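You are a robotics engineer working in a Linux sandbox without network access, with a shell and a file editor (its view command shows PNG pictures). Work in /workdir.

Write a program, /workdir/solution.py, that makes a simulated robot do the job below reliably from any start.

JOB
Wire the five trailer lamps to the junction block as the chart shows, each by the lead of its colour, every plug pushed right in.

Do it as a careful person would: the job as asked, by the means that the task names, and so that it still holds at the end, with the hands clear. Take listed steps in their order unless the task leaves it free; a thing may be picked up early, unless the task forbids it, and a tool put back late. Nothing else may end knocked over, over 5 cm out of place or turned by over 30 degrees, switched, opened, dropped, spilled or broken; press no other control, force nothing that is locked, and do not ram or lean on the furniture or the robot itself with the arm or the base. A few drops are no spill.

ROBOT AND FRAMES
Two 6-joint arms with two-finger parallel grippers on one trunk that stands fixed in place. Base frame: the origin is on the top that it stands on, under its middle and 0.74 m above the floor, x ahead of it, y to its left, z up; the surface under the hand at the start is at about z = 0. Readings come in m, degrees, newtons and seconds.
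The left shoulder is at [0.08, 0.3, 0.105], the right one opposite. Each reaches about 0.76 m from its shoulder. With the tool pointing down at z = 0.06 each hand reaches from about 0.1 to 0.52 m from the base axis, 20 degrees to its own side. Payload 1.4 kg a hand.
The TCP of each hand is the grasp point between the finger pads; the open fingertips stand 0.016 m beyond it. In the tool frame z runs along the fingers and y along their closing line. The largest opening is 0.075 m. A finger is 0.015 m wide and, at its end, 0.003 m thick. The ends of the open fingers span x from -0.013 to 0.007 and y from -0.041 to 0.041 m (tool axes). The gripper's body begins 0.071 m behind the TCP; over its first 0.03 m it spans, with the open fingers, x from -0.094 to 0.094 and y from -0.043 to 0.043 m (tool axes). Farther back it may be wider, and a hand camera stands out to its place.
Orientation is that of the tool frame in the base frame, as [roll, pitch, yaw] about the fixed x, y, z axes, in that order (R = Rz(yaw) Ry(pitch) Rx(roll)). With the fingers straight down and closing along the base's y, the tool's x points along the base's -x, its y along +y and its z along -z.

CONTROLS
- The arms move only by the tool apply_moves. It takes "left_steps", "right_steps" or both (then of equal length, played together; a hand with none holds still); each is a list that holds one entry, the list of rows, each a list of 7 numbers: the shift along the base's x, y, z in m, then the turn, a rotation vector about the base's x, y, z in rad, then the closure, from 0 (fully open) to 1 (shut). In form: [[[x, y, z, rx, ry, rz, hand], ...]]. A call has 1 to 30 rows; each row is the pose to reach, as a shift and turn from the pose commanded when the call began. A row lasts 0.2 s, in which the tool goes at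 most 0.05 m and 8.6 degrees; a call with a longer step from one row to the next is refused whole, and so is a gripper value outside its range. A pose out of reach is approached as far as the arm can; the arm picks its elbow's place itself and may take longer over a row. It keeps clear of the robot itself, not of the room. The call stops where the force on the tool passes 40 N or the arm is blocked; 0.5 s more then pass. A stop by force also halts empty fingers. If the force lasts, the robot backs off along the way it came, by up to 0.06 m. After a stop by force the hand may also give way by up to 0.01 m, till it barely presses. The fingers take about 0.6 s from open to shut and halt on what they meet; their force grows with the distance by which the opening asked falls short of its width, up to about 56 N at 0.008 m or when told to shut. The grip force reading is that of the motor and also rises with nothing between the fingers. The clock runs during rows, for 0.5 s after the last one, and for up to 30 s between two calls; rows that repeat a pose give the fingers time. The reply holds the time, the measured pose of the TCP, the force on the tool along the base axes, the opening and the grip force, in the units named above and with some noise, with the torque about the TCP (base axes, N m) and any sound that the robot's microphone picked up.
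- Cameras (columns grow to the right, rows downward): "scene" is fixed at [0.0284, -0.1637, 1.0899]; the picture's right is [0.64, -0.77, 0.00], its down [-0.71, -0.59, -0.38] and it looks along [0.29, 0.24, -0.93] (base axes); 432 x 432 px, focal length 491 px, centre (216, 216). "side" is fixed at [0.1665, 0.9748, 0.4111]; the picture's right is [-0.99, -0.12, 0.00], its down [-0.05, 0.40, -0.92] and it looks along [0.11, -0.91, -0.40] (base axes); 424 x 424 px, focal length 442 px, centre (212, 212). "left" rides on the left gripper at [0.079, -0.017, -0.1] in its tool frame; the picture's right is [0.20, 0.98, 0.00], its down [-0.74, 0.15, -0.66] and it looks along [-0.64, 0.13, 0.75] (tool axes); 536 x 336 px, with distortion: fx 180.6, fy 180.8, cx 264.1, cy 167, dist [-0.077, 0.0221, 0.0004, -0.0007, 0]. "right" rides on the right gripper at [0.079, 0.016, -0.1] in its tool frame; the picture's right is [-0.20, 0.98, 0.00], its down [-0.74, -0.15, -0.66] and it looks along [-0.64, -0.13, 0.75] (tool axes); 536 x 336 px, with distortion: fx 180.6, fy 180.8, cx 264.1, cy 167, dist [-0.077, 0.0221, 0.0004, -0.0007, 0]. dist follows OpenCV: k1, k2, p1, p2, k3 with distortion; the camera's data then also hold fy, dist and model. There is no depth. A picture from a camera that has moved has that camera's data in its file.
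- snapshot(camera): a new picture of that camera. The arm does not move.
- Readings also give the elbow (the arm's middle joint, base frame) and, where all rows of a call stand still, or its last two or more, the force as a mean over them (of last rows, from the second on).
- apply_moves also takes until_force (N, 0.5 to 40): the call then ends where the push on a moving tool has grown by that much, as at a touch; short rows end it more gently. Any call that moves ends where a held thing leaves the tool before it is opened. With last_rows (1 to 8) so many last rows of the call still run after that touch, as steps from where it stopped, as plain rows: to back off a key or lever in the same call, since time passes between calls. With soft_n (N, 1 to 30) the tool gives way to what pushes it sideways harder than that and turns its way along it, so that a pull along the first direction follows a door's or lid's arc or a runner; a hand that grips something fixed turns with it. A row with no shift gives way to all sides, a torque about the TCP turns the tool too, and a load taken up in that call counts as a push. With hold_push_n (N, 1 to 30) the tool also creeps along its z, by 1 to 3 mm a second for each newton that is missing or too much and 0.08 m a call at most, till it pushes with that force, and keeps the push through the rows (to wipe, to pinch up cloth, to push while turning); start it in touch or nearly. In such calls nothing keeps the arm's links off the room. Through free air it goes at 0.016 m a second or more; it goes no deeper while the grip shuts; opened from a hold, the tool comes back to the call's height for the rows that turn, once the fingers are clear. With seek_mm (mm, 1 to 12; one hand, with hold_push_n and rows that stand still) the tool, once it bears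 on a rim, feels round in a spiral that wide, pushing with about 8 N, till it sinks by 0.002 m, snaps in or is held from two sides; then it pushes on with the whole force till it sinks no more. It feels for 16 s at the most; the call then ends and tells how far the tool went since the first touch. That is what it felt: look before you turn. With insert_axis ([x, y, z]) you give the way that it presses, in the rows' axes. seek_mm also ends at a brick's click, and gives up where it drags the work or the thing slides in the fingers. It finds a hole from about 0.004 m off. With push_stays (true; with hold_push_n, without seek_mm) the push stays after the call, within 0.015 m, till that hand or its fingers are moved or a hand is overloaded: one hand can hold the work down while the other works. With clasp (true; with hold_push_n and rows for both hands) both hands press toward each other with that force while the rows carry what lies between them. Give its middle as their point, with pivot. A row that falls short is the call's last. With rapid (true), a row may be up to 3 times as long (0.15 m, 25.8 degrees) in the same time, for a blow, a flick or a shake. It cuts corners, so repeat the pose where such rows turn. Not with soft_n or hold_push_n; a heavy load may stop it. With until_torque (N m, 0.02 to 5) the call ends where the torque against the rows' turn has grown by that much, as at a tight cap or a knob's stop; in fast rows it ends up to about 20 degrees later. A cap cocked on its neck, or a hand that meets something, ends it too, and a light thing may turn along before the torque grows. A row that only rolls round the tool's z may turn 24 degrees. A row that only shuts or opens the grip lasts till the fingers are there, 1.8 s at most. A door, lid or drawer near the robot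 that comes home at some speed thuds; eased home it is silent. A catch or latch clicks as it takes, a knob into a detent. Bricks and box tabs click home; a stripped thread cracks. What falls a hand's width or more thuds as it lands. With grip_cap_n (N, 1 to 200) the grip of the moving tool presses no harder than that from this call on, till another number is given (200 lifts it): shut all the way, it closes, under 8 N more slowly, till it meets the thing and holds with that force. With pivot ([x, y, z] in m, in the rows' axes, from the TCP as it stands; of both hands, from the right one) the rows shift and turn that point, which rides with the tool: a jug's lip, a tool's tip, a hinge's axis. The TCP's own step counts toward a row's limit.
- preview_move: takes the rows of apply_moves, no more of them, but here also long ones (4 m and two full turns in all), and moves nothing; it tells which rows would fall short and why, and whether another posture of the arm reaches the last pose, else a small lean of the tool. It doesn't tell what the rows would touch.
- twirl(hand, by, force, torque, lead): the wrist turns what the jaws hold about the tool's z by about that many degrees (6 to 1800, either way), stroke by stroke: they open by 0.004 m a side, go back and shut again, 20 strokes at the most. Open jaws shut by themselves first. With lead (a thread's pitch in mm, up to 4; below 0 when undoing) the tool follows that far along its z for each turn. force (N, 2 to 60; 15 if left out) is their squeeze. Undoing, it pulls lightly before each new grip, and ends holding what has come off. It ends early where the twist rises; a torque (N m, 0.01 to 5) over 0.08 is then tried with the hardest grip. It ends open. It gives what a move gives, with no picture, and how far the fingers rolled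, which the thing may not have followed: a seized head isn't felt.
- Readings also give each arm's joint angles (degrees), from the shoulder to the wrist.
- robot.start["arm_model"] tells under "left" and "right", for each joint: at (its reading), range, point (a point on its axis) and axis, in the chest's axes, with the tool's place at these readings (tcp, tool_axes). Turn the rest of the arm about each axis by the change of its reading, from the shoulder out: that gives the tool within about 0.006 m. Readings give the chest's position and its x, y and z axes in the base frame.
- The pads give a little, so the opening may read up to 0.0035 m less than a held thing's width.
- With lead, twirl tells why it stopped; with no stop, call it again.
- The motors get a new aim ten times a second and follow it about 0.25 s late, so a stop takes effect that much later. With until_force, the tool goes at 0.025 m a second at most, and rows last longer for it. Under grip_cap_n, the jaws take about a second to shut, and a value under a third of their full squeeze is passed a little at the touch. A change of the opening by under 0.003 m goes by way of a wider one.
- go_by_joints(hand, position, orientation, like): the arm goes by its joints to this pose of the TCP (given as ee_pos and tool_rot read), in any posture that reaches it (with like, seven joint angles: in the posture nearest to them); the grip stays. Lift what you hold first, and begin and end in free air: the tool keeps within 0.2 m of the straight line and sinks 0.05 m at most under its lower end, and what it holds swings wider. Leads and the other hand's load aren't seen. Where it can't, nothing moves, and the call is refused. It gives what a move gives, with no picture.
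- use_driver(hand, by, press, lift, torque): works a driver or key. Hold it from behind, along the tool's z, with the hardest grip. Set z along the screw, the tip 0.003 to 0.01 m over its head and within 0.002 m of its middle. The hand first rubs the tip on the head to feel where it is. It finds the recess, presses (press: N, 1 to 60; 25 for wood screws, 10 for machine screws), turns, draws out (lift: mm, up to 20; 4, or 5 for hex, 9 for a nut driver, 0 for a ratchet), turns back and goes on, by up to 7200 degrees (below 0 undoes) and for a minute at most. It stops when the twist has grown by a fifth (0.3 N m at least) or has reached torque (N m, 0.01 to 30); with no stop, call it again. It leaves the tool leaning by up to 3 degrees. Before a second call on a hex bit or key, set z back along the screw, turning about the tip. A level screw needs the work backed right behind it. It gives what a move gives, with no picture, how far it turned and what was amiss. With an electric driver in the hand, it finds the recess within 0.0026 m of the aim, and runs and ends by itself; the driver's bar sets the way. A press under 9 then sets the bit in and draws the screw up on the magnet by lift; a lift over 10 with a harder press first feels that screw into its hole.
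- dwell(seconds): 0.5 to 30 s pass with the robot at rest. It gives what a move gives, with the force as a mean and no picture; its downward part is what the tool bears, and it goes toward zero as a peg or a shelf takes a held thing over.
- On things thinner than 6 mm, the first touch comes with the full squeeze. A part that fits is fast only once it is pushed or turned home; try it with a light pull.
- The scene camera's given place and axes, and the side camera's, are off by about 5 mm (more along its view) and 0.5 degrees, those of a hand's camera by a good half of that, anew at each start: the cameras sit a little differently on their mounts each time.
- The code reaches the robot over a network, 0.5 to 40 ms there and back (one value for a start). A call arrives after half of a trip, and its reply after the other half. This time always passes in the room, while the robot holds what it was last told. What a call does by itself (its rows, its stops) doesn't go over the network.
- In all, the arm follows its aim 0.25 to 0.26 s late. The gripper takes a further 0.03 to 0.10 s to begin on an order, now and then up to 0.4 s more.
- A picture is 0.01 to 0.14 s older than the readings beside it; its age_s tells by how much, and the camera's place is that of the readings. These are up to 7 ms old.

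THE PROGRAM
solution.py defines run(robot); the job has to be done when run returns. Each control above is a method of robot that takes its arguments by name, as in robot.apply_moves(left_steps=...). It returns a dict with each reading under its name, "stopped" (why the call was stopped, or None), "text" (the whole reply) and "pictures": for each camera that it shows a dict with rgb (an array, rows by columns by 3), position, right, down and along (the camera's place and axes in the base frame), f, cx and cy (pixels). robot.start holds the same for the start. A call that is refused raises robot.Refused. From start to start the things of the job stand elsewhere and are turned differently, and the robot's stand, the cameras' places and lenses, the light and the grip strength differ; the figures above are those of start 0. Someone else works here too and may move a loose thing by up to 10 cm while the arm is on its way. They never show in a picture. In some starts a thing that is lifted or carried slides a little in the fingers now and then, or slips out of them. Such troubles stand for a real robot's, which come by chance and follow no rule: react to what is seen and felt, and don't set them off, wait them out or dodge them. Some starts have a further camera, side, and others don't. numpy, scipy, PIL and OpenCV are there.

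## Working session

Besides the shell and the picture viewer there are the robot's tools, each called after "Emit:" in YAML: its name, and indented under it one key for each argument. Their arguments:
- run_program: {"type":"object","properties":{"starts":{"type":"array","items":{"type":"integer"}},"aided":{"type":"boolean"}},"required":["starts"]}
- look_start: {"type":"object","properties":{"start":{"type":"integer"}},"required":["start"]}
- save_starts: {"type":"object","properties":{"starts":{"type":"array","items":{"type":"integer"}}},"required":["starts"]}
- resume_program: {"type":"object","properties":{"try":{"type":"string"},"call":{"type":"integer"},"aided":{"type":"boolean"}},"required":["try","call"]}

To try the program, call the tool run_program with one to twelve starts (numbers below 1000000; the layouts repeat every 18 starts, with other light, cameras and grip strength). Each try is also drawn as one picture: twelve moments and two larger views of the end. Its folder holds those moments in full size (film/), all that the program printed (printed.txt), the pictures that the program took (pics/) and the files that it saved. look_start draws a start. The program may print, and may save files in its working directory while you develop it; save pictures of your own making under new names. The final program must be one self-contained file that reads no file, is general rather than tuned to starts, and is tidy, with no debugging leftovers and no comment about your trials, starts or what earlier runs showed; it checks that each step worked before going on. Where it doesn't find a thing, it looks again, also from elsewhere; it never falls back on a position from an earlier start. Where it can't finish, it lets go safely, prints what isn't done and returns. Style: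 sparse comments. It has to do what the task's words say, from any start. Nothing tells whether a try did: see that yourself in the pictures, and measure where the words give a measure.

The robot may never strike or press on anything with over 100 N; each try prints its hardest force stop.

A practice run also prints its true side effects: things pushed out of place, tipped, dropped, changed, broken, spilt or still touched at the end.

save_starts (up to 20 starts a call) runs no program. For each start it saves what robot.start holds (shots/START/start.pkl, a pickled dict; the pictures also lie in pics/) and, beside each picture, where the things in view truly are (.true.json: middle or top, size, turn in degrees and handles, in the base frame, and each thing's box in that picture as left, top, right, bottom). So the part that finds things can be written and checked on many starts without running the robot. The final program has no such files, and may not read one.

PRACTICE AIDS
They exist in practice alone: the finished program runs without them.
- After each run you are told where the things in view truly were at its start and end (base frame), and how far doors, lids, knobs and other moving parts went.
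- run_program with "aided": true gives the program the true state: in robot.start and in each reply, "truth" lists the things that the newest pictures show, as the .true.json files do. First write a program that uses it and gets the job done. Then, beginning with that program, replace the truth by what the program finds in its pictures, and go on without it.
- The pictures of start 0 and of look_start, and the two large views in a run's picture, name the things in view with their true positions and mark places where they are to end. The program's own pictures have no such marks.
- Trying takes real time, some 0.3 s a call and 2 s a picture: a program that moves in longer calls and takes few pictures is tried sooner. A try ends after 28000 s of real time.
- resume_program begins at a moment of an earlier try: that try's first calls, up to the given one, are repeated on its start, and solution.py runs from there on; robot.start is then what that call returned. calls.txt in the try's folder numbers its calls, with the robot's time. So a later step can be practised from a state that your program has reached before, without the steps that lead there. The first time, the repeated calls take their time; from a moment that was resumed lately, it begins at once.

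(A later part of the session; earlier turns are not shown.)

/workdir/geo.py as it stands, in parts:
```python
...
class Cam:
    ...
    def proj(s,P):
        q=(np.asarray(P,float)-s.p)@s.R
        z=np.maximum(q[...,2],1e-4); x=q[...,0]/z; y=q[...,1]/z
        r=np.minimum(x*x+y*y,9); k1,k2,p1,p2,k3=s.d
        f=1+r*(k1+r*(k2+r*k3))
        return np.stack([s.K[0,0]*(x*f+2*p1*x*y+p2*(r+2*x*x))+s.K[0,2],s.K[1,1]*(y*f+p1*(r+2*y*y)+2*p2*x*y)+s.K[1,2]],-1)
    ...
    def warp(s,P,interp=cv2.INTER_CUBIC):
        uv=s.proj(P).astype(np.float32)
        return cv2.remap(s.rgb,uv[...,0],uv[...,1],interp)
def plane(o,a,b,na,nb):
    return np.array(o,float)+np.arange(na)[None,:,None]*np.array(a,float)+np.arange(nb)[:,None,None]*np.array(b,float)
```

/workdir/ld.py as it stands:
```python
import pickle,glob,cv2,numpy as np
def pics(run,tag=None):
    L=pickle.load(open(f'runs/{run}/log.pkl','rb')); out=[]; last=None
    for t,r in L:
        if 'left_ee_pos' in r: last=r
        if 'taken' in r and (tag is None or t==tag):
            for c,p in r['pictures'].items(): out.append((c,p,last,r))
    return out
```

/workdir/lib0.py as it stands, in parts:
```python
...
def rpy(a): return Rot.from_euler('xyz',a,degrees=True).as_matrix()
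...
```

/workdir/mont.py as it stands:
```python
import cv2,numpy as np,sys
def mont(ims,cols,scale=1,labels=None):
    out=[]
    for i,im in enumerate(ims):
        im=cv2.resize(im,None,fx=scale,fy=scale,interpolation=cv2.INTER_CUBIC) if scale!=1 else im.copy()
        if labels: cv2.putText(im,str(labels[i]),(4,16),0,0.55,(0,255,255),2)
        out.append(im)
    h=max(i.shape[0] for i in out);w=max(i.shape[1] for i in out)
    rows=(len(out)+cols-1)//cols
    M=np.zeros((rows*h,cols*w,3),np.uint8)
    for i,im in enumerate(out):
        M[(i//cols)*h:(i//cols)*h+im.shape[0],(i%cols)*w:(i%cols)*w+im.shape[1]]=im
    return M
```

View /workdir/v/a.png

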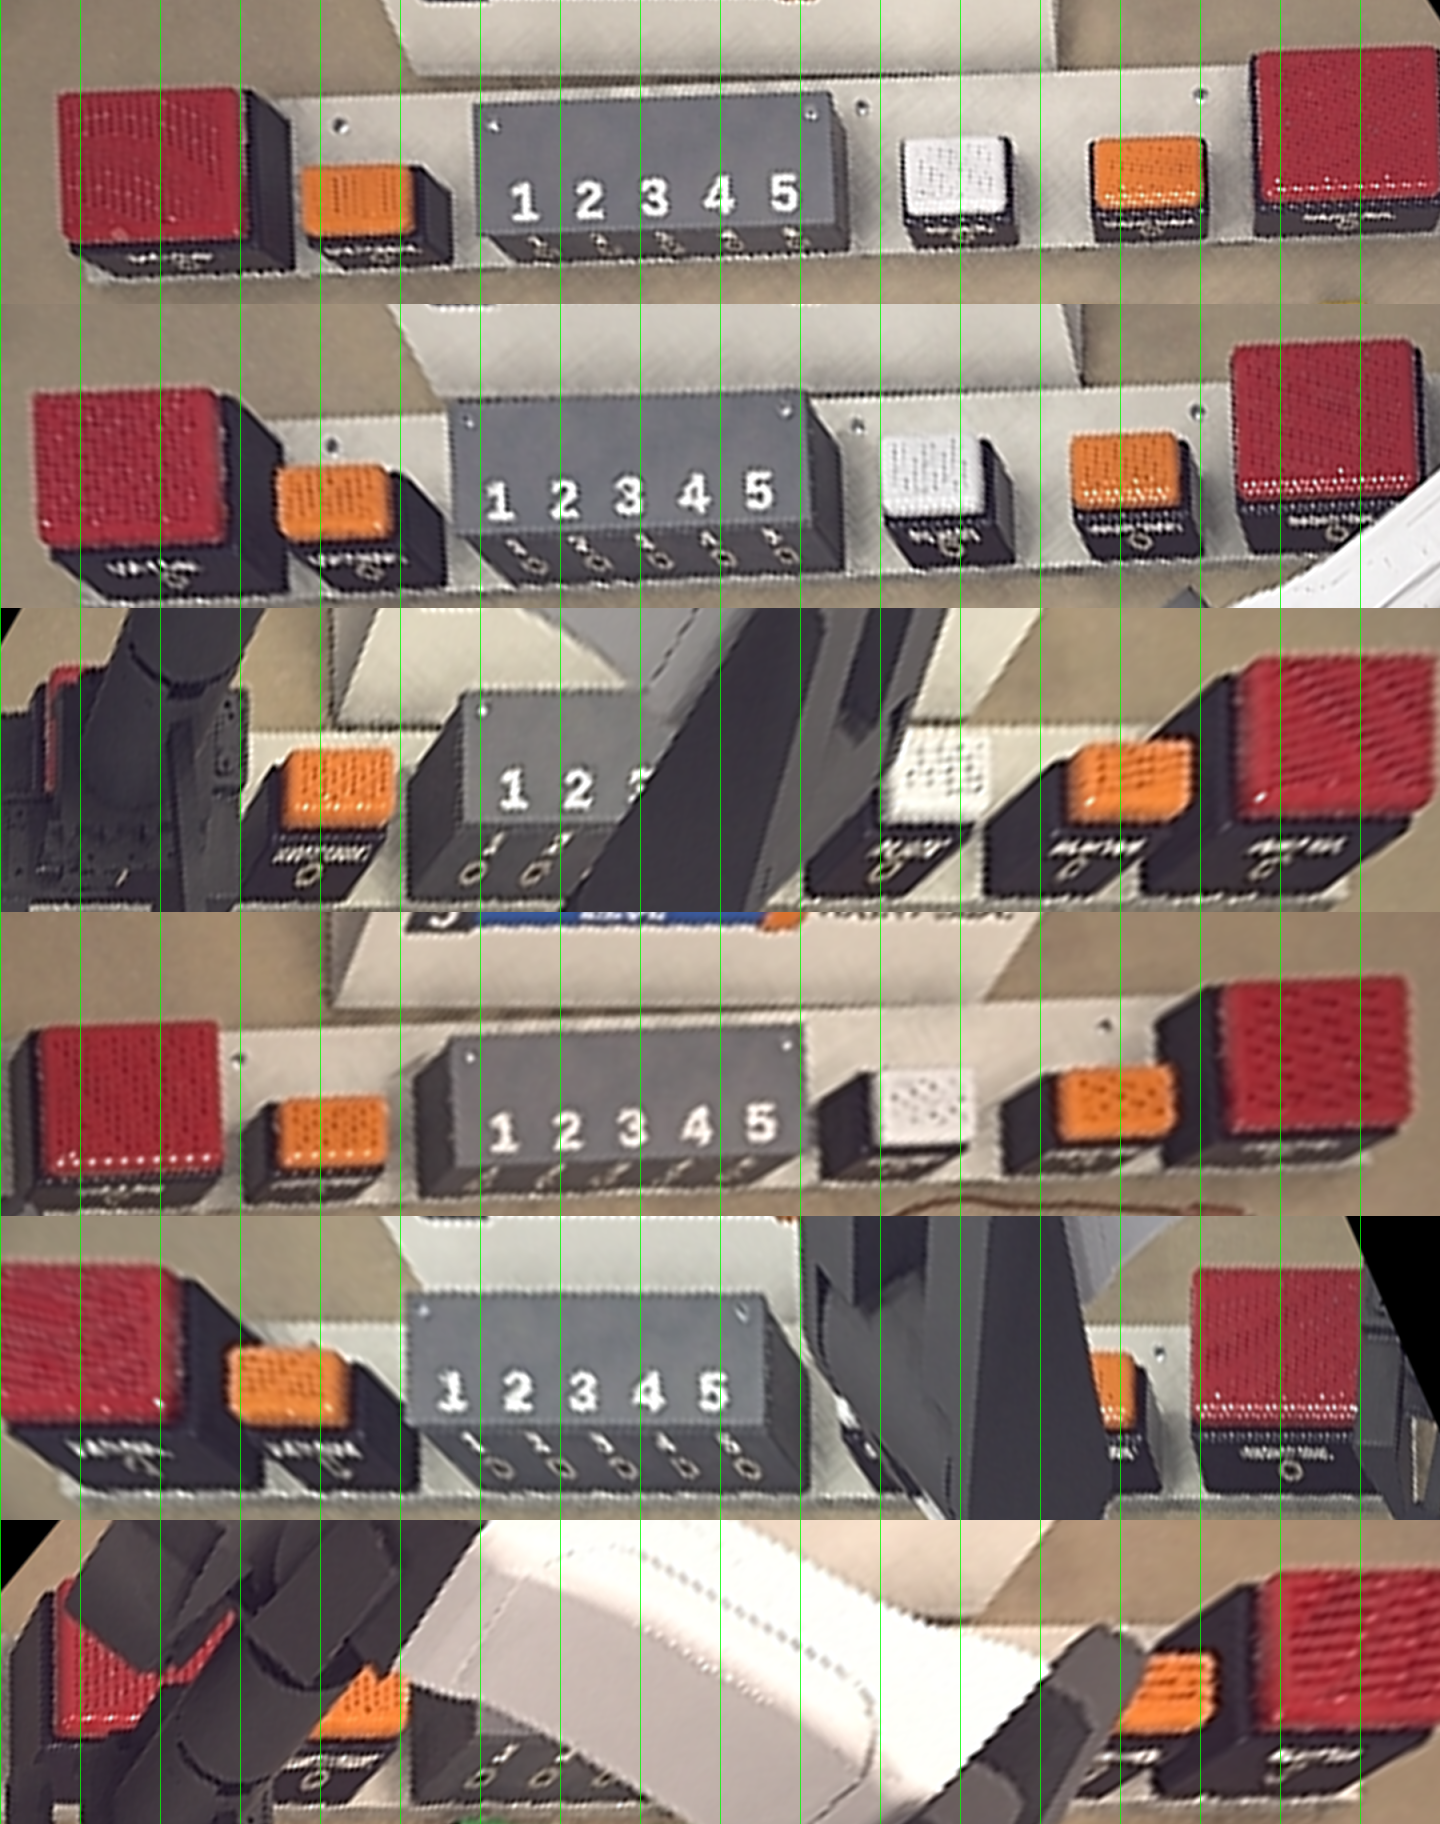

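View /workdir/v/b.png

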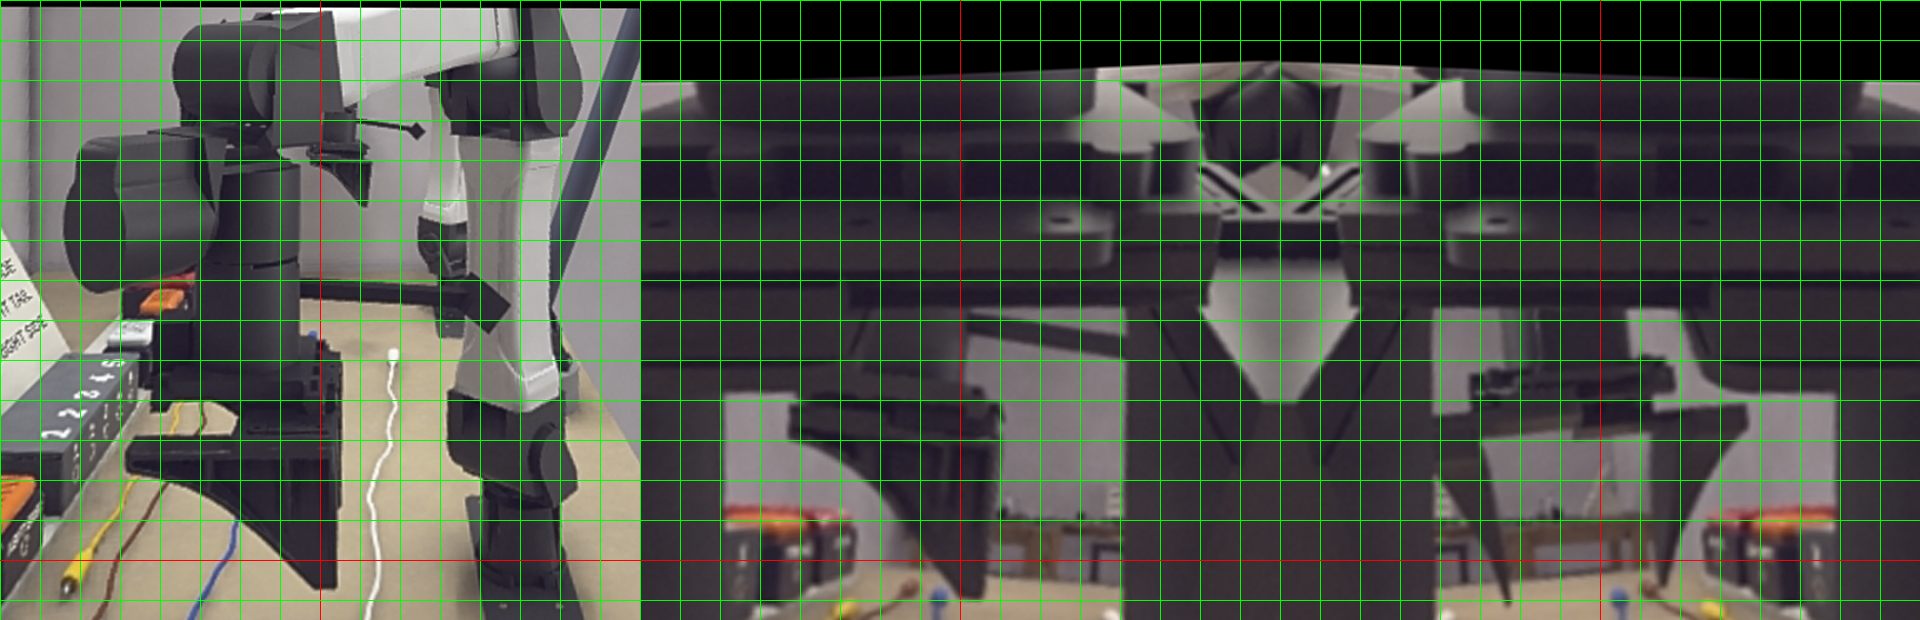

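```bash
cd /workdir
python3 -c "
from mont import *
from ld import *
o=pics('003_start1','board')
cv2.imwrite('v/a.png',mont([o[k][1]['rgb'][:230,:,::-1] for k in (0,2,4,5,12,13,14,15)],2,1.8))
"
```

```text
(no output)
```

View /workdir/v/a.png

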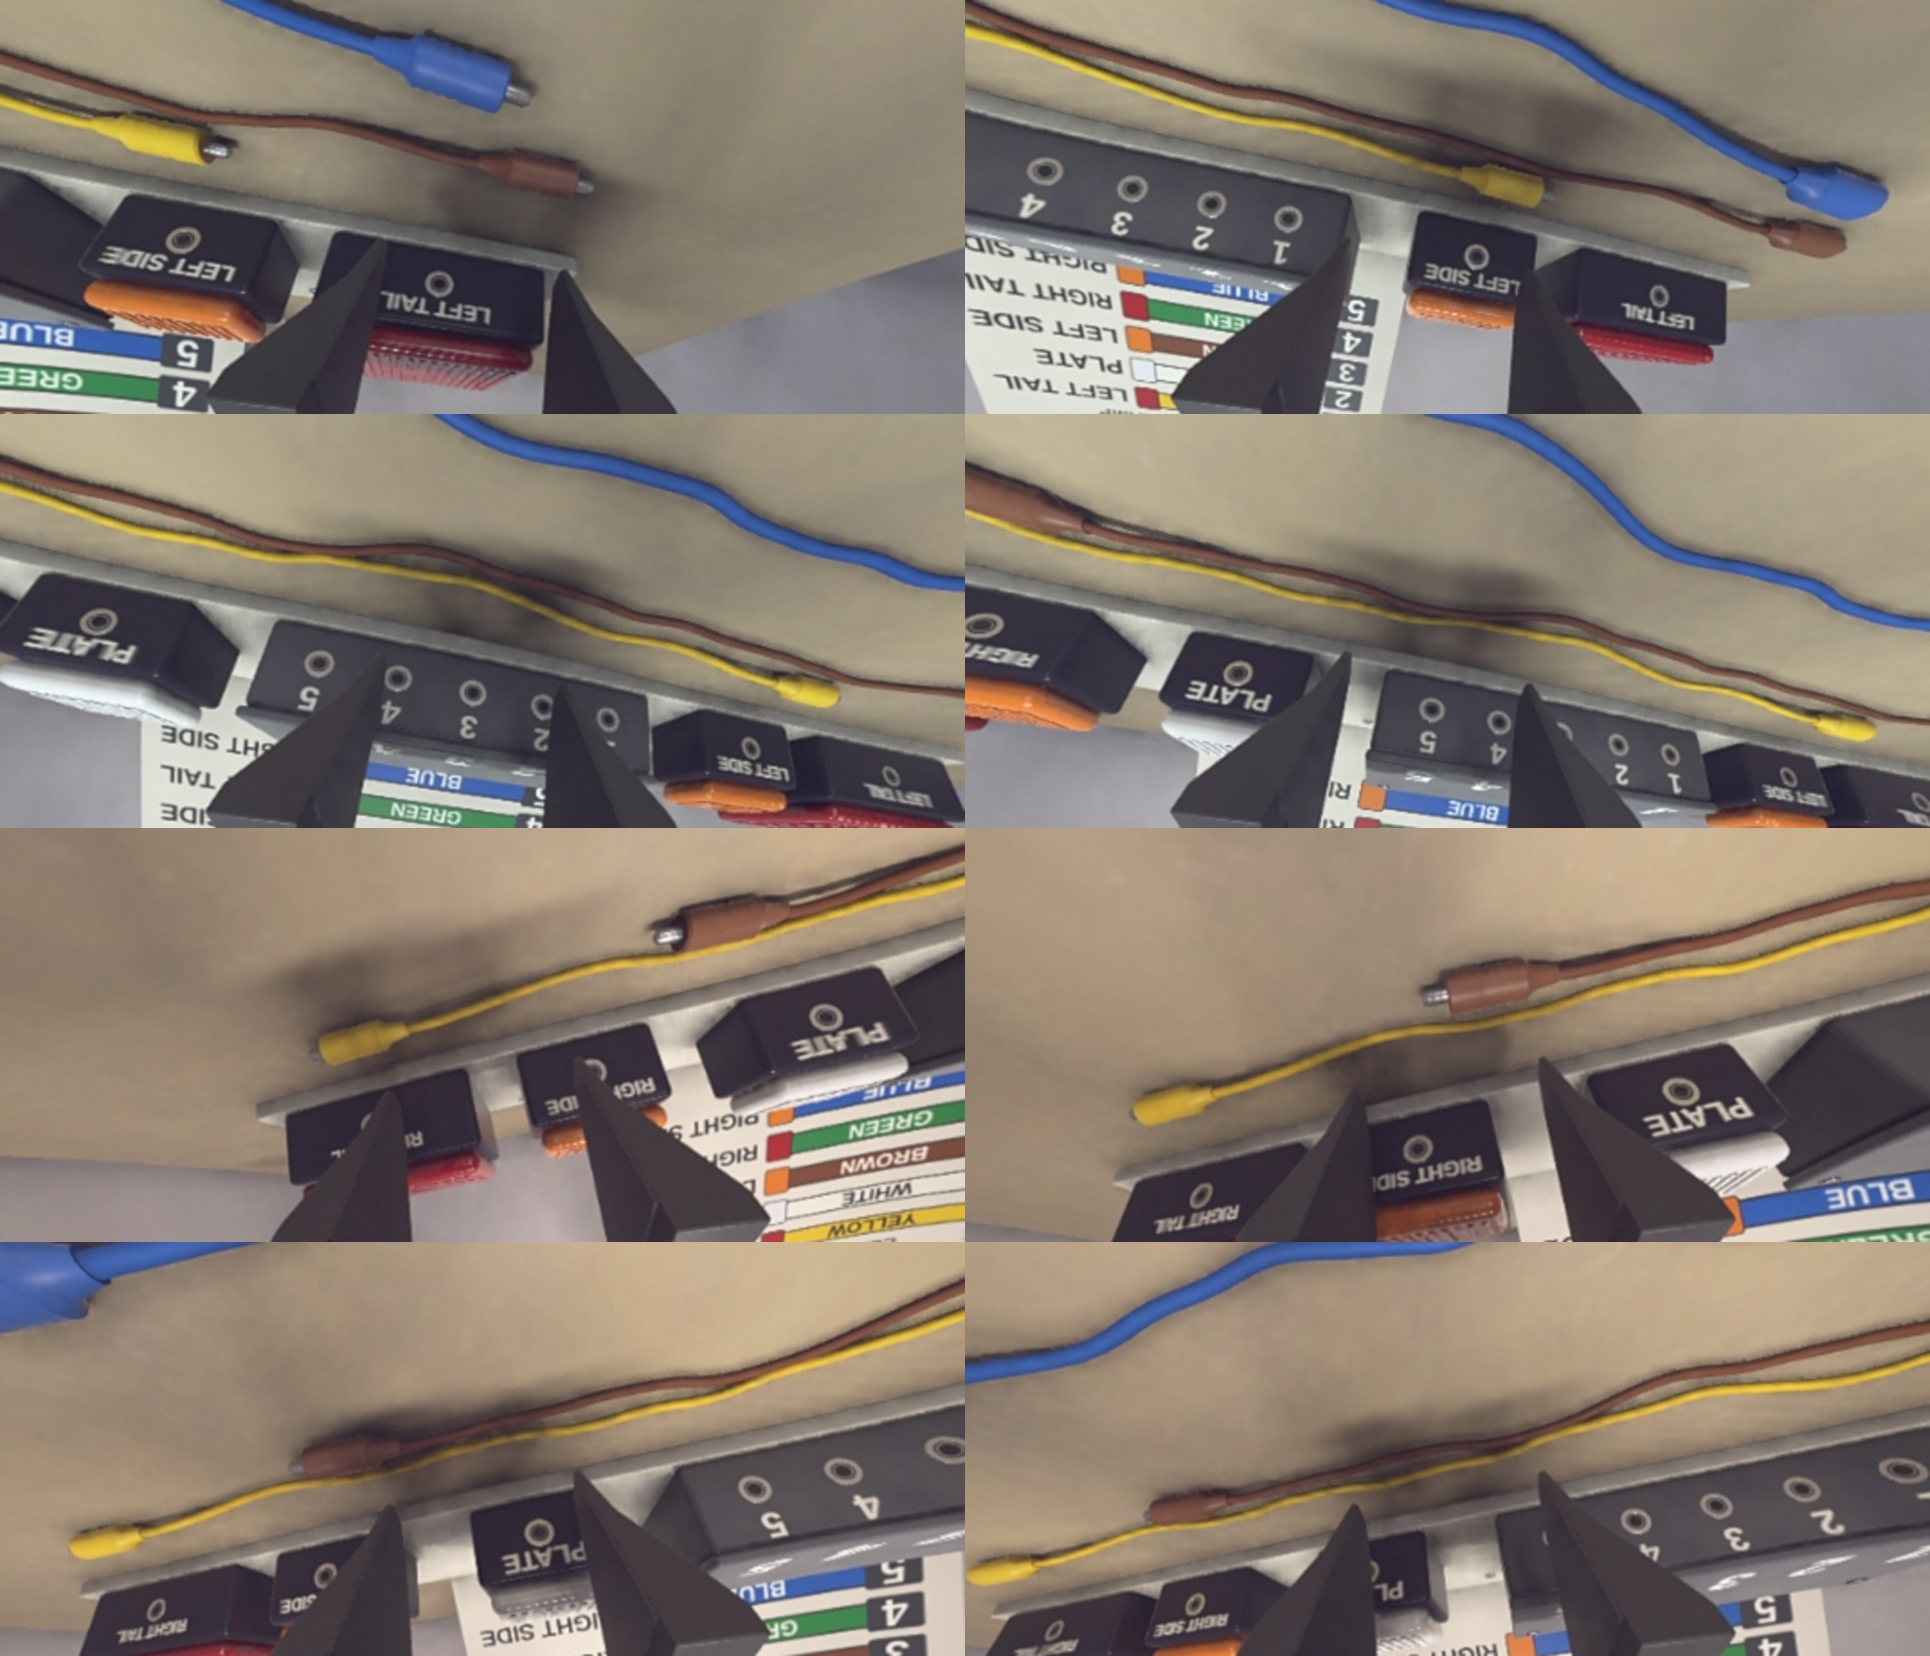

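```bash
cd /workdir && cat > ring1.py <<'E'
from mont import *
from ld import *
from geo import *
from scipy import ndimage as ni
from scipy.optimize import least_squares
CH={0:(0.648,0.11),1:(0.65,0.043),4:(0.604,0.04),6:(0.649,-0.058),8:(0.543,-0.02),13:(0.654,0.04)}
S=0.0005
r=np.hypot(*np.mgrid[-20:21,-20:21])*S
T=np.exp(-((r-0.0056)/0.0014)**2).astype(np.float32)
def rings(c,x0):
    P=plane([x0,0.55,0.1],[0,-S,0],[0,0,-S],2200,280)
    im=c.warp(P); g=im.astype(np.float32).mean(2)
    m=cv2.matchTemplate(g,T,cv2.TM_CCOEFF_NORMED)
    pk=np.argwhere((m==ni.maximum_filter(m,21))&(m>0.6))
    out=[]
    for i,j in pk:
        if 0<i<m.shape[0]-1 and 0<j<m.shape[1]-1:
            di=(m[i+1,j]-m[i-1,j])/2/(2*m[i,j]-m[i+1,j]-m[i-1,j]); dj=(m[i,j+1]-m[i,j-1])/2/(2*m[i,j]-m[i,j+1]-m[i,j-1])
            p=np.array([x0,0.55-(j+dj+20)*S,0.1-(i+di+20)*S]); out.append((p,c.proj(p),m[i,j]))
    return im,out
if __name__=='__main__':
    ims=[]
    for k,(h,p,L,_) in enumerate(pics('003_start1','board')):
        im,o=rings(Cam(p),0.44); ims.append(im[:,:,::-1].copy())
        print(h,k,' '.join('(%.0f %.0f %.2f)'%(p[1]*1e3,p[2]*1e3,s) for p,_,s in sorted(o,key=lambda t:-t[0][1])))
    cv2.imwrite('v/a.png',mont([ims[k][:,100:2000] for k in (0,2,4,13,15)],1))
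E
python3 ring1.py
```

```text
left 0 (408 25 0.78) (272 23 0.70)
left 1 
left 2 (416 29 0.88) (288 25 0.81) (177 23 0.79) (134 21 0.71) (90 20 0.74) (46 19 0.70)
left 3 (416 32 0.88) (292 28 0.87) (183 25 0.78) (96 23 0.70) (52 21 0.66) (7 20 0.62)
left 4 (415 37 0.87) (293 33 0.88) (188 29 0.87) (146 28 0.78) (105 27 0.83) (63 25 0.81) (20 24 0.79) (-95 19 0.69)
left 5 (290 36 0.85) (188 33 0.91) (148 32 0.89) (66 29 0.83) (25 28 0.83) (-87 24 0.73) (-218 19 0.65)
left 6 (416 31 0.82) (293 27 0.84) (145 22 0.78) (104 21 0.77) (102 69 0.68) (62 20 0.76) (19 18 0.78) (-95 14 0.71) (-230 10 0.67)
left 7 (283 16 0.76) (166 13 0.64) (75 33 0.62)
left 8 (280 13 0.77) (166 10 0.73) (121 9 0.68) (76 8 0.65) (31 7 0.61) (-15 6 0.63)
left 9 (412 22 0.83) (279 18 0.78)
right 10 (-320 18 0.61)
right 11 (-324 24 0.73)
right 12 (-67 22 0.71) (-196 32 0.66)
right 13 (-66 24 0.64) (-198 34 0.85) (-326 44 0.90)
right 14 (87 29 0.68) (42 31 0.73) (-73 37 0.78) (-199 43 0.84) (-323 50 0.90)
right 15 (172 30 0.66) (129 52 0.60) (126 32 0.71) (81 34 0.75) (-194 46 0.89) (-312 51 0.86)
right 16 (178 19 0.68) (134 42 0.60) (131 22 0.72) (86 25 0.77) (41 28 0.82) (-71 35 0.73) (-310 52 0.81)
right 17 (-188 8 0.67) (-328 26 0.81)
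right 18 (80 2 0.61) (-327 30 0.76)
right 19 (99 5 0.60) (-190 15 0.74) (-327 31 0.62)
```

View /workdir/v/a.png

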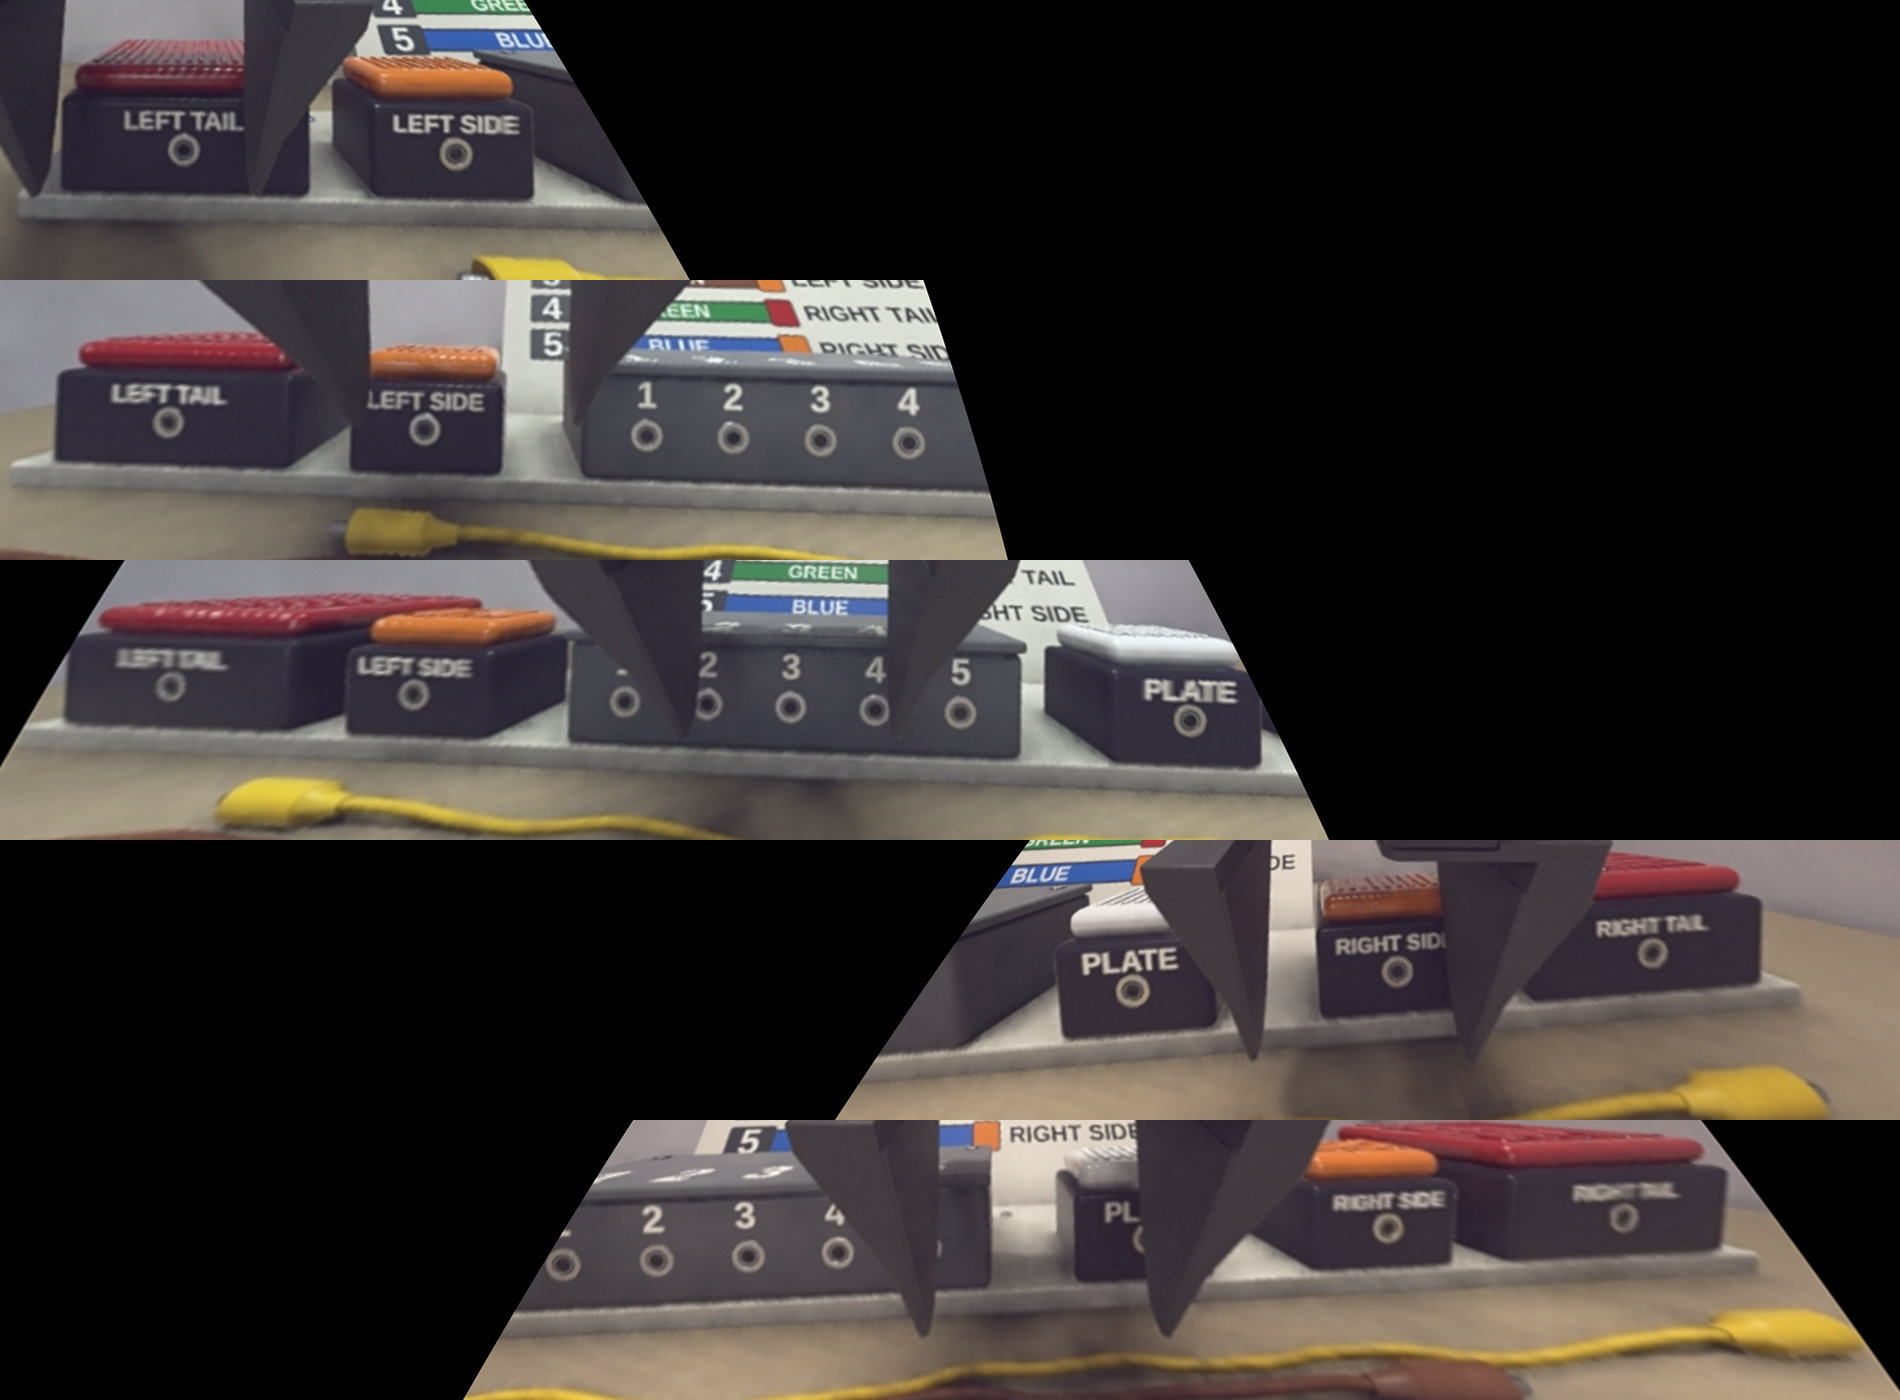

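```bash
cd /workdir && cat > ba.py <<'E'
from ring1 import *
import pickle,os,sys
Y0=np.array([0.30,0.18,0.08,0.04,0,-0.04,-0.08,-0.187,-0.305,-0.42])
def jaxes(am,q):
    R=np.eye(3);t=np.zeros(3);out=[]
    for k in (0,1,3,4,5,6):
        a=R@am['axis'][k]; a/=np.linalg.norm(a); p=R@am['point'][k]+t; out.append((p+[0,0,0.105],a))
        Q=Rot.from_rotvec(a*np.radians(q[k]-am['at'][k])).as_matrix(); R=Q@R; t=Q@(t-p)+p
    return out
if not os.path.exists('obs.pkl'):
  D={}
  for st,(cx,cy) in CH.items():
    s0=pickle.load(open(f'shots/{st}/start.pkl','rb')); D[st]=[]
    for k,(h,p,L,_) in enumerate(pics(f'003_start{st}','board')):
        c=Cam(p); best=None
        for x0 in cx-0.21+np.array([-0.02,-0.01,0,0.01]):
            im,o=rings(c,x0); sc=sum(s-0.6 for _,_,s in o)
            if best is None or sc>best[0]: best=(sc,o)
        uv=np.array([u for _,u,s in best[1] if s>0.68]).reshape(-1,2)
        if len(uv)<2: continue
        ry=c.ray(uv); res=[]
        for x0 in cx-0.21+np.arange(-0.035,0.03,0.002):
            P=c.p+ry*((x0-c.p[0])/ry[:,:1])
            for y0 in cy+0.06+np.arange(-0.024,0.025,0.002):
                d=np.abs(P[:,1,None]-y0-Y0); res.append((np.minimum(d.min(1),0.012).sum()+0.05*abs(y0-cy-0.06),d.argmin(1),d.min(1)<0.012,P))
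        _,idx,ok,P=min(res,key=lambda t:t[0])
        ok&=np.abs(P[:,2]-np.median(P[:,2]))<0.018
        D[st].append(dict(h=h,k=k,cam=p,ax=jaxes(s0['arm_model'][h],L[h+'_joint angles']),tcp=np.array(L[h+'_ee_pos']),R=rpy(L[h+'_tool_rot']),uv=uv[ok],idx=idx[ok],q=L[h+'_joint angles']))
  pickle.dump(D,open('obs.pkl','wb'))
D=pickle.load(open('obs.pkl','rb'))
def corr(o,e):
    c=o['c']; R=np.eye(3); t=np.zeros(3)
    for (p,a),d in zip(o['ax'],e[:6]):
        Q=Rot.from_rotvec(R@a*np.radians(d)).as_matrix(); pp=R@p+t; R=Q@R; t=Q@(t-pp)+pp
    Rt=R@o['R']; tcp=R@o['tcp']+t
    M=Rot.from_rotvec(np.radians(e[6:9])).as_matrix()
    c.p=tcp+Rt@(M@o['cp']+e[9:12]*1e-3); c.R=Rt@M@o['cR']
    return c
for st in D:
    for o in D[st]:
        o['c']=Cam(o['cam']); o['cp']=o['R'].T@(o['c'].p-o['tcp']); o['cR']=o['R'].T@o['c'].R
def resid(x,sj,sm,st_):
    r=[];pri=[]
    Y=np.r_[x[0:2],0.08,0.04,0,-0.04,-0.08,x[2:5]]; 
    for i,st in enumerate(D):
        v=x[6+27*i:6+27*(i+1)]
        S=np.c_[0*Y,Y,0*Y+x[5]]@Rot.from_euler('z',v[2]).as_matrix().T+[v[0],v[1],0]
        for o in D[st]:
            e=v[3:15] if o['h']=='left' else v[15:27]
            r.append((corr(o,e).proj(S[o['idx']])-o['uv']).ravel()/0.4)
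        sg=np.r_[[sj]*6,[sm]*3,[st_]*3]; pri+=[v[3:15]/sg,v[15:]/sg]
    return np.concatenate(r),np.concatenate(pri)
if __name__=='__main__':
  np.set_printoptions(precision=1,suppress=True,linewidth=200)
  for sj,sm,st_ in ((0.001,4,4),(1,4,4),(2,0.3,2.5)):
    x=np.r_[0.3,0.18,-0.187,-0.305,-0.42,0.028,np.concatenate([np.r_[cx-0.21,cy+0.06,np.zeros(25)] for cx,cy in CH.values()])]
    f=lambda x:np.concatenate(resid(x,sj,sm,st_))
    s=least_squares(f,x,loss='soft_l1',x_scale='jac',max_nfev=15); x=s.x
    r=resid(x,sj,sm,st_)[0]*0.4
    print('MODEL',sj,sm,'cost',s.cost,'med',np.median(abs(r)),'90%',np.percentile(abs(r),90),len(r),x[:6]*1e3)
    for i,st in enumerate(D):
        v=x[6+27*i:6+27*(i+1)]; print(st,v[:2]*1e3,np.degrees(v[2]).round(1),v[3:15],v[15:])
E
time python3 ba.py
```

```text
MODEL 0.001 4 cost 6828.010714243714 med 2.1285699277126184 90% 7.292058879039277 974 [ 314.3  185.1 -186.7 -305.2 -431.4   29.9]
0 [436.1 156.3] -0.3 [-0.   0.  -0.  -0.   0.   0.  -0.2 -1.6 -0.7 -1.6  9.9  2.3] [ 0.  -0.  -0.  -0.  -0.  -0.  -1.4  0.2 -1.6  2.5 16.  -1.2]
1 [434.5 103.4] 0.1 [-0.   0.  -0.  -0.   0.   0.   0.1 -0.9 -1.8 -3.   1.3  2.2] [-0.   0.   0.   0.   0.   0.   1.1 -0.5  1.6 -1.4 -4.9  5.3]
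4 [391.6  99. ] -0.4 [-0.   0.   0.   0.   0.  -0.  -0.8  0.6  0.9  1.2  3.7  4. ] [ 0.   0.  -0.  -0.  -0.  -0.  -0.9 -0.8 -0.1 -0.3  0.2  1.2]
6 [435.6   2.8] -0.0 [-0.   0.   0.  -0.  -0.  -0.  -0.5 -0.1 -0.2 -0.2  7.2  3.7] [-0.   0.   0.   0.   0.   0.   0.9  0.1  0.4 -1.2 -2.3  2.4]
8 [333.1  42.8] 0.0 [-0.   0.   0.   0.  -0.  -0.  -0.5  2.7  2.9  4.6  1.7  4.6] [-0.   0.  -0.  -0.  -0.   0.  -0.9 -0.3  3.1  0.3 -8.   1.8]
13 [436.5  99.1] 0.1 [-0.   0.  -0.  -0.   0.   0.  -0.7 -0.7 -0.6 -2.9  4.1  4.4] [-0.   0.   0.   0.  -0.  -0.   0.4 -0.3 -0.7  1.4 -3.1  3.2]
MODEL 1 4 cost 2654.908278401823 med 0.8650559476669883 90% 3.0876718628629263 974 [ 312.6  186.4 -185.8 -305.7 -431.    30.4]
0 [435.7 160.3] -0.2 [-0.7  0.3 -0.1 -0.9  0.8  0.4 -0.8 -0.4 -0.5 -0.5  6.8  4.7] [ 1.  -0.  -0.2 -0.5 -0.2 -1.3 -0.8 -0.5 -1.3 -0.4  7.5 -0.3]
1 [434.9 102.7] 0.4 [ 0.1  0.2 -0.2 -1.1  0.2  1.1 -0.4 -0.3 -1.   1.1  1.7  0.7] [-0.7  0.5  0.3  0.5 -0.6  1.1 -1.1 -1.7  1.1 -3.5 -4.   8.5]
4 [384.8 100.1] -0.6 [-0.5  0.9  0.3  0.9 -0.3 -1.4 -0.5 -1.3  1.3 -1.6  4.4  2.4] [-0.   0.8 -0.  -0.1 -1.1 -0.2 -1.6 -0.9 -0.   0.8 -2.  -0.5]
6 [432.6   1.4] 0.0 [-0.3  0.5  0.  -0.1 -0.2 -0.5  0.  -0.9  0.3 -1.1  5.   3.3] [-0.2  0.4  0.1  0.3  0.3  0.3  0.9 -0.6  0.2 -1.6  0.4  0.6]
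8 [328.9  44.7] 0.2 [-0.2  0.7  0.4  2.  -0.1 -1.8 -0.5 -1.2  2.3 -3.3 -0.9  3.9] [-0.2  0.4 -0.1 -0.5 -0.5  1.7 -0.1  0.1  1.8  4.2 -6.1 -1.1]
13 [429.4 100.4] -0.5 [-0.2  0.5  0.2 -0.2  0.1 -0.  -0.7 -1.1  0.  -2.5  2.5  3.9] [-0.5  1.   0.3  1.5 -0.9 -1.9 -0.7 -3.1 -1.5 -6.4 -4.6  4.2]
MODEL 2 0.3 cost 2669.2113430733316 med 0.8342173749306667 90% 3.031797282507348 974 [ 312.7  186.6 -185.8 -305.3 -430.9   30.4]
0 [435.2 160.1] -0.1 [-0.8  0.2 -0.1 -0.8  0.8  0.5 -0.8 -0.3 -0.5 -0.1  6.2  4.5] [ 1.  -0.1 -0.3 -0.6 -1.  -1.8 -0.  -0.4 -1.1 -1.4  5.1  0.3]
1 [435.  102.2] 0.4 [ 0.1  0.3 -0.2 -1.   0.2  1.5 -0.3 -0.2 -0.7  0.9  1.2  0.4] [-0.6  0.5  0.2  0.2 -0.1  1.4 -0.8 -0.9  0.9 -2.8 -1.8  7.9]
4 [385.2  99.8] -0.4 [-0.5  0.7  0.3  0.8 -0.2 -1.6 -0.5 -1.   0.9 -1.1  3.1  2.4] [-0.1  0.8 -0.  -0.2 -1.2 -0.2 -1.4 -1.1 -0.   0.7 -2.1 -0.5]
6 [432.2   1.2] -0.0 [-0.3  0.5  0.  -0.1 -0.2 -0.5  0.1 -0.6  0.3 -1.2  5.2  3. ] [-0.2  0.4  0.2  0.3  0.3  0.3  0.9 -0.6  0.2 -1.5  0.2  0.1]
8 [329.6  44.4] 0.1 [-0.2  0.7  0.2  2.1 -0.1 -2.5 -0.4 -1.1  1.5 -2.9 -1.4  4.3] [-0.3  0.5 -0.1 -0.5 -0.4  2.2 -0.1  0.1  1.4  3.8 -5.9 -0.8]
13 [430.1 100.6] -0.4 [-0.4  0.5  0.1 -0.4  0.1 -0.2 -0.6 -0.6  0.1 -2.1  2.5  3.5] [-0.4  0.8  0.3  1.3 -0.8 -1.8 -0.4 -2.9 -1.  -4.5 -2.3  3.8]
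real	4m17.209s
user	4m5.646s
sys	0m16.955s
```

```bash
cd /workdir && export OPENBLAS_NUM_THREADS=1 && cat > ba2.py <<'E'
from ba import *
from scipy.sparse import lil_matrix
np.set_printoptions(precision=1,suppress=True,linewidth=200)
O=[(i,st,o) for i,st in enumerate(D) for o in D[st] if len(o['idx'])>=3]
BP={0:(0.435,0.160),1:(0.435,0.102),4:(0.387,0.1),6:(0.433,0.001),8:(0.33,0.044),13:(0.433,0.1)}
def one(o,st,Y,X,Z,e):
    c=o['c']; M=Rot.from_rotvec(np.radians(e[:3])).as_matrix()
    c.p=o['tcp']+e[3:]*1e-3+o['R']@M@o['cp']; c.R=o['R']@M@o['cR']
    S=np.c_[X,Y,Z]+[*BP[st],0]
    return np.r_[(c.proj(S[o['idx']])-o['uv']).ravel()/0.3,e[:3]/3,e[3:]/7]
def geom(x):
    return np.r_[x[0:2],0.08,0.04,0,-0.04,-0.08,x[2:5]],np.r_[x[5:7],0,0,0,0,0,x[7:10]],0.03+np.r_[x[10:12],0,0,0,0,0,x[12:15]]
def f(x):
    Y,X,Z=geom(x)
    return np.concatenate([one(o,st,Y,X,Z,x[15+6*n:21+6*n]) for n,(i,st,o) in enumerate(O)])
x=np.r_[0.313,0.186,-0.186,-0.305,-0.431,np.zeros(10+6*len(O))]
J=lil_matrix((len(f(x)),len(x))); k=0
for n,(i,st,o) in enumerate(O):
    m=2*len(o['idx'])+6; J[k:k+m,:15]=1; J[k:k+m,15+6*n:21+6*n]=1; k+=m
from scipy.optimize._numdiff import approx_derivative,group_columns
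g=group_columns(J)
for it in range(8):
    r=f(x); A=approx_derivative(f,x,method='2-point',abs_step=1e-6,sparsity=(J,g)).toarray(); w=1/(1+(r/2.5)**2)
    x=x-np.linalg.solve(A.T@(A*w[:,None])+1e-9*np.eye(len(x)),A.T@(w*r))
print(x[:15]*1e3)
Y,X,Z=geom(x)
for n,(i,st,o) in enumerate(O):
    e=x[15+6*n:21+6*n]
    if st in(1,4): print(st,o['h'][0],o['k'],len(o['idx']),'res',np.abs(one(o,st,Y,X,Z,e)[:-6]*0.3).max().round(2),'rot(tool)',e[:3],'tcp',e[3:],np.array(o['q'])[[0,1,3,4,5,6]])
E
time python3 ba2.py
```

```text
[ 312.6  185.6 -185.2 -305.5 -431.9    1.1    0.3   -0.1    0.3    0.8   -1.1   -0.6   -0.6   -0.7   -1.1]
1 l 2 6 res 0.09 rot(tool) [-0.1 -0.6 -1.9] tcp [2.9 0.6 1.7] [  8.8 -11.1 135.8  15.9  95.3   6.6]
1 l 3 5 res 0.08 rot(tool) [ 0.1 -0.1 -1.8] tcp [ 4.3 -0.2 -0.2] [ 20.4  13.9 108.3  38.8  97.   18.8]
1 l 4 8 res 0.32 rot(tool) [ 0.4 -0.2 -1.9] tcp [ 3.  -2.4 -0.2] [ 34.9  12.8 109.   33.1 106.5  30.9]
1 l 5 7 res 0.13 rot(tool) [ 0.5  0.  -1.8] tcp [ 2.5 -2.9 -1.2] [ 43.8  25.4  90.5  45.5 106.9  40.7]
1 l 6 8 res 0.13 rot(tool) [ 0.1 -0.8 -1.6] tcp [ 3.9 -2.7 -0.9] [36.2 10.8 92.9 64.  98.9 35.5]
1 l 7 5 res 0.09 rot(tool) [-0.6 -0.9 -1.9] tcp [ 5.4  1.7 -1. ] [-0.1 16.3 91.5 71.9 90.1 -0.1]
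1 l 8 6 res 0.06 rot(tool) [-0.6 -1.5 -1.8] tcp [ 4.9  1.7 -0.8] [ 0.   3.3 95.6 80.9 90.1 -0.1]
1 l 9 5 res 0.06 rot(tool) [-1.1 -0.7 -1.9] tcp [4.  2.5 0.4] [  1.2   7.  101.7  62.5  85.1 -28.3]
1 r 13 3 res 0.02 rot(tool) [-1.9  0.6  3.3] tcp [ 5.3 -6.2 -8.4] [ 20.1  14.1 108.1  38.7  96.8  18.9]
1 r 14 5 res 0.16 rot(tool) [-1.1  0.8  2.9] tcp [  5.1  -8.3 -11.7] [ 34.8  12.7 109.5  32.5 106.4  30.6]
1 r 15 5 res 0.1 rot(tool) [-0.4  1.1  2.8] tcp [  5.2 -10.8 -11.6] [ 43.9  25.4  90.6  45.3 107.   40.7]
1 r 16 5 res 0.07 rot(tool) [-0.3  1.8  3.6] tcp [ 1.4 -8.5 -7.5] [36.3 10.8 93.1 63.9 98.9 35.6]
4 l 2 6 res 0.05 rot(tool) [-1.   1.5  1.6] tcp [  0.2   3.3 -15.7] [ 11.4 -22.  143.5  19.5  97.1   8.6]
4 l 3 6 res 0.07 rot(tool) [-1.8  0.9  1.6] tcp [ 1.   7.1 -8. ] [ 23.4   5.1 118.4  39.7  97.7  21.4]
4 l 4 6 res 0.34 rot(tool) [-2.4  1.3  2.5] tcp [  3.3   9.9 -11.6] [ 39.8   5.1 118.   32.9 108.4  35.6]
4 l 5 6 res 0.12 rot(tool) [-3.   1.1  2.6] tcp [  4.4  11.6 -10.8] [ 48.8  18.5 100.   44.1 108.5  46. ]
4 l 6 6 res 0.08 rot(tool) [-2.8  1.4  1.9] tcp [ 2.4  9.6 -8.2] [ 41.2   3.1 101.1  64.5  99.8  40.4]
4 l 7 6 res 0.15 rot(tool) [-0.8  0.7  0.8] tcp [-1.   1.9 -1.9] [ -0.2   6.4 103.8  69.5  90.3  -0.3]
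4 l 8 5 res 0.08 rot(tool) [-0.8  1.5  1. ] tcp [-1.7  0.7 -1.9] [ -0.6  -6.6 105.5  81.   90.3  -0.6]
4 l 9 4 res 0.05 rot(tool) [-0.3  1.6  0.7] tcp [-0.6  5.6 -4.5] [  1.7  -3.2 112.4  61.7  85.6 -27.7]
4 r 12 3 res 0.07 rot(tool) [-2.3  0.2 -0.6] tcp [ 1.3  0.7 -2.2] [ 10.9 -22.4 143.7  19.5  96.8   8.3]
4 r 13 3 res 0.09 rot(tool) [-2.   0.2 -0.4] tcp [ 1.   0.7 -2.2] [ 23.2   5.3 118.8  37.4  97.9  21.7]
4 r 14 5 res 0.06 rot(tool) [-1.7  0.6 -0.7] tcp [ 0.2  1.2 -4.8] [ 40.    5.3 118.2  32.5 108.6  35.8]
4 r 15 6 res 0.24 rot(tool) [-1.3  1.  -0.6] tcp [ 1.3  0.5 -6.3] [ 49.1  18.9  99.7  44.2 108.7  46.2]
4 r 16 7 res 0.1 rot(tool) [-1.6  0.8 -0.5] tcp [ 1.1  3.2 -3.4] [ 41.7   3.3 101.2  64.3 100.1  40.9]
4 r 17 3 res 0.08 rot(tool) [-2.3 -0.8 -0.3] tcp [ 4.   0.3 -0.1] [  0.    6.3 103.5  70.   90.2   0.2]
4 r 18 4 res 0.05 rot(tool) [-2.2 -1.3 -0.2] tcp [3.  1.6 0.4] [  0.1  -6.7 105.   81.6  90.2   0.2]
4 r 19 7 res 0.08 rot(tool) [-1.6 -1.6 -0.4] tcp [ 2.3 -1.4  0.8] [  1.4  -2.8 111.9  62.2  85.5 -27.9]
real	0m6.074s
user	0m4.232s
sys	0m1.549s
```

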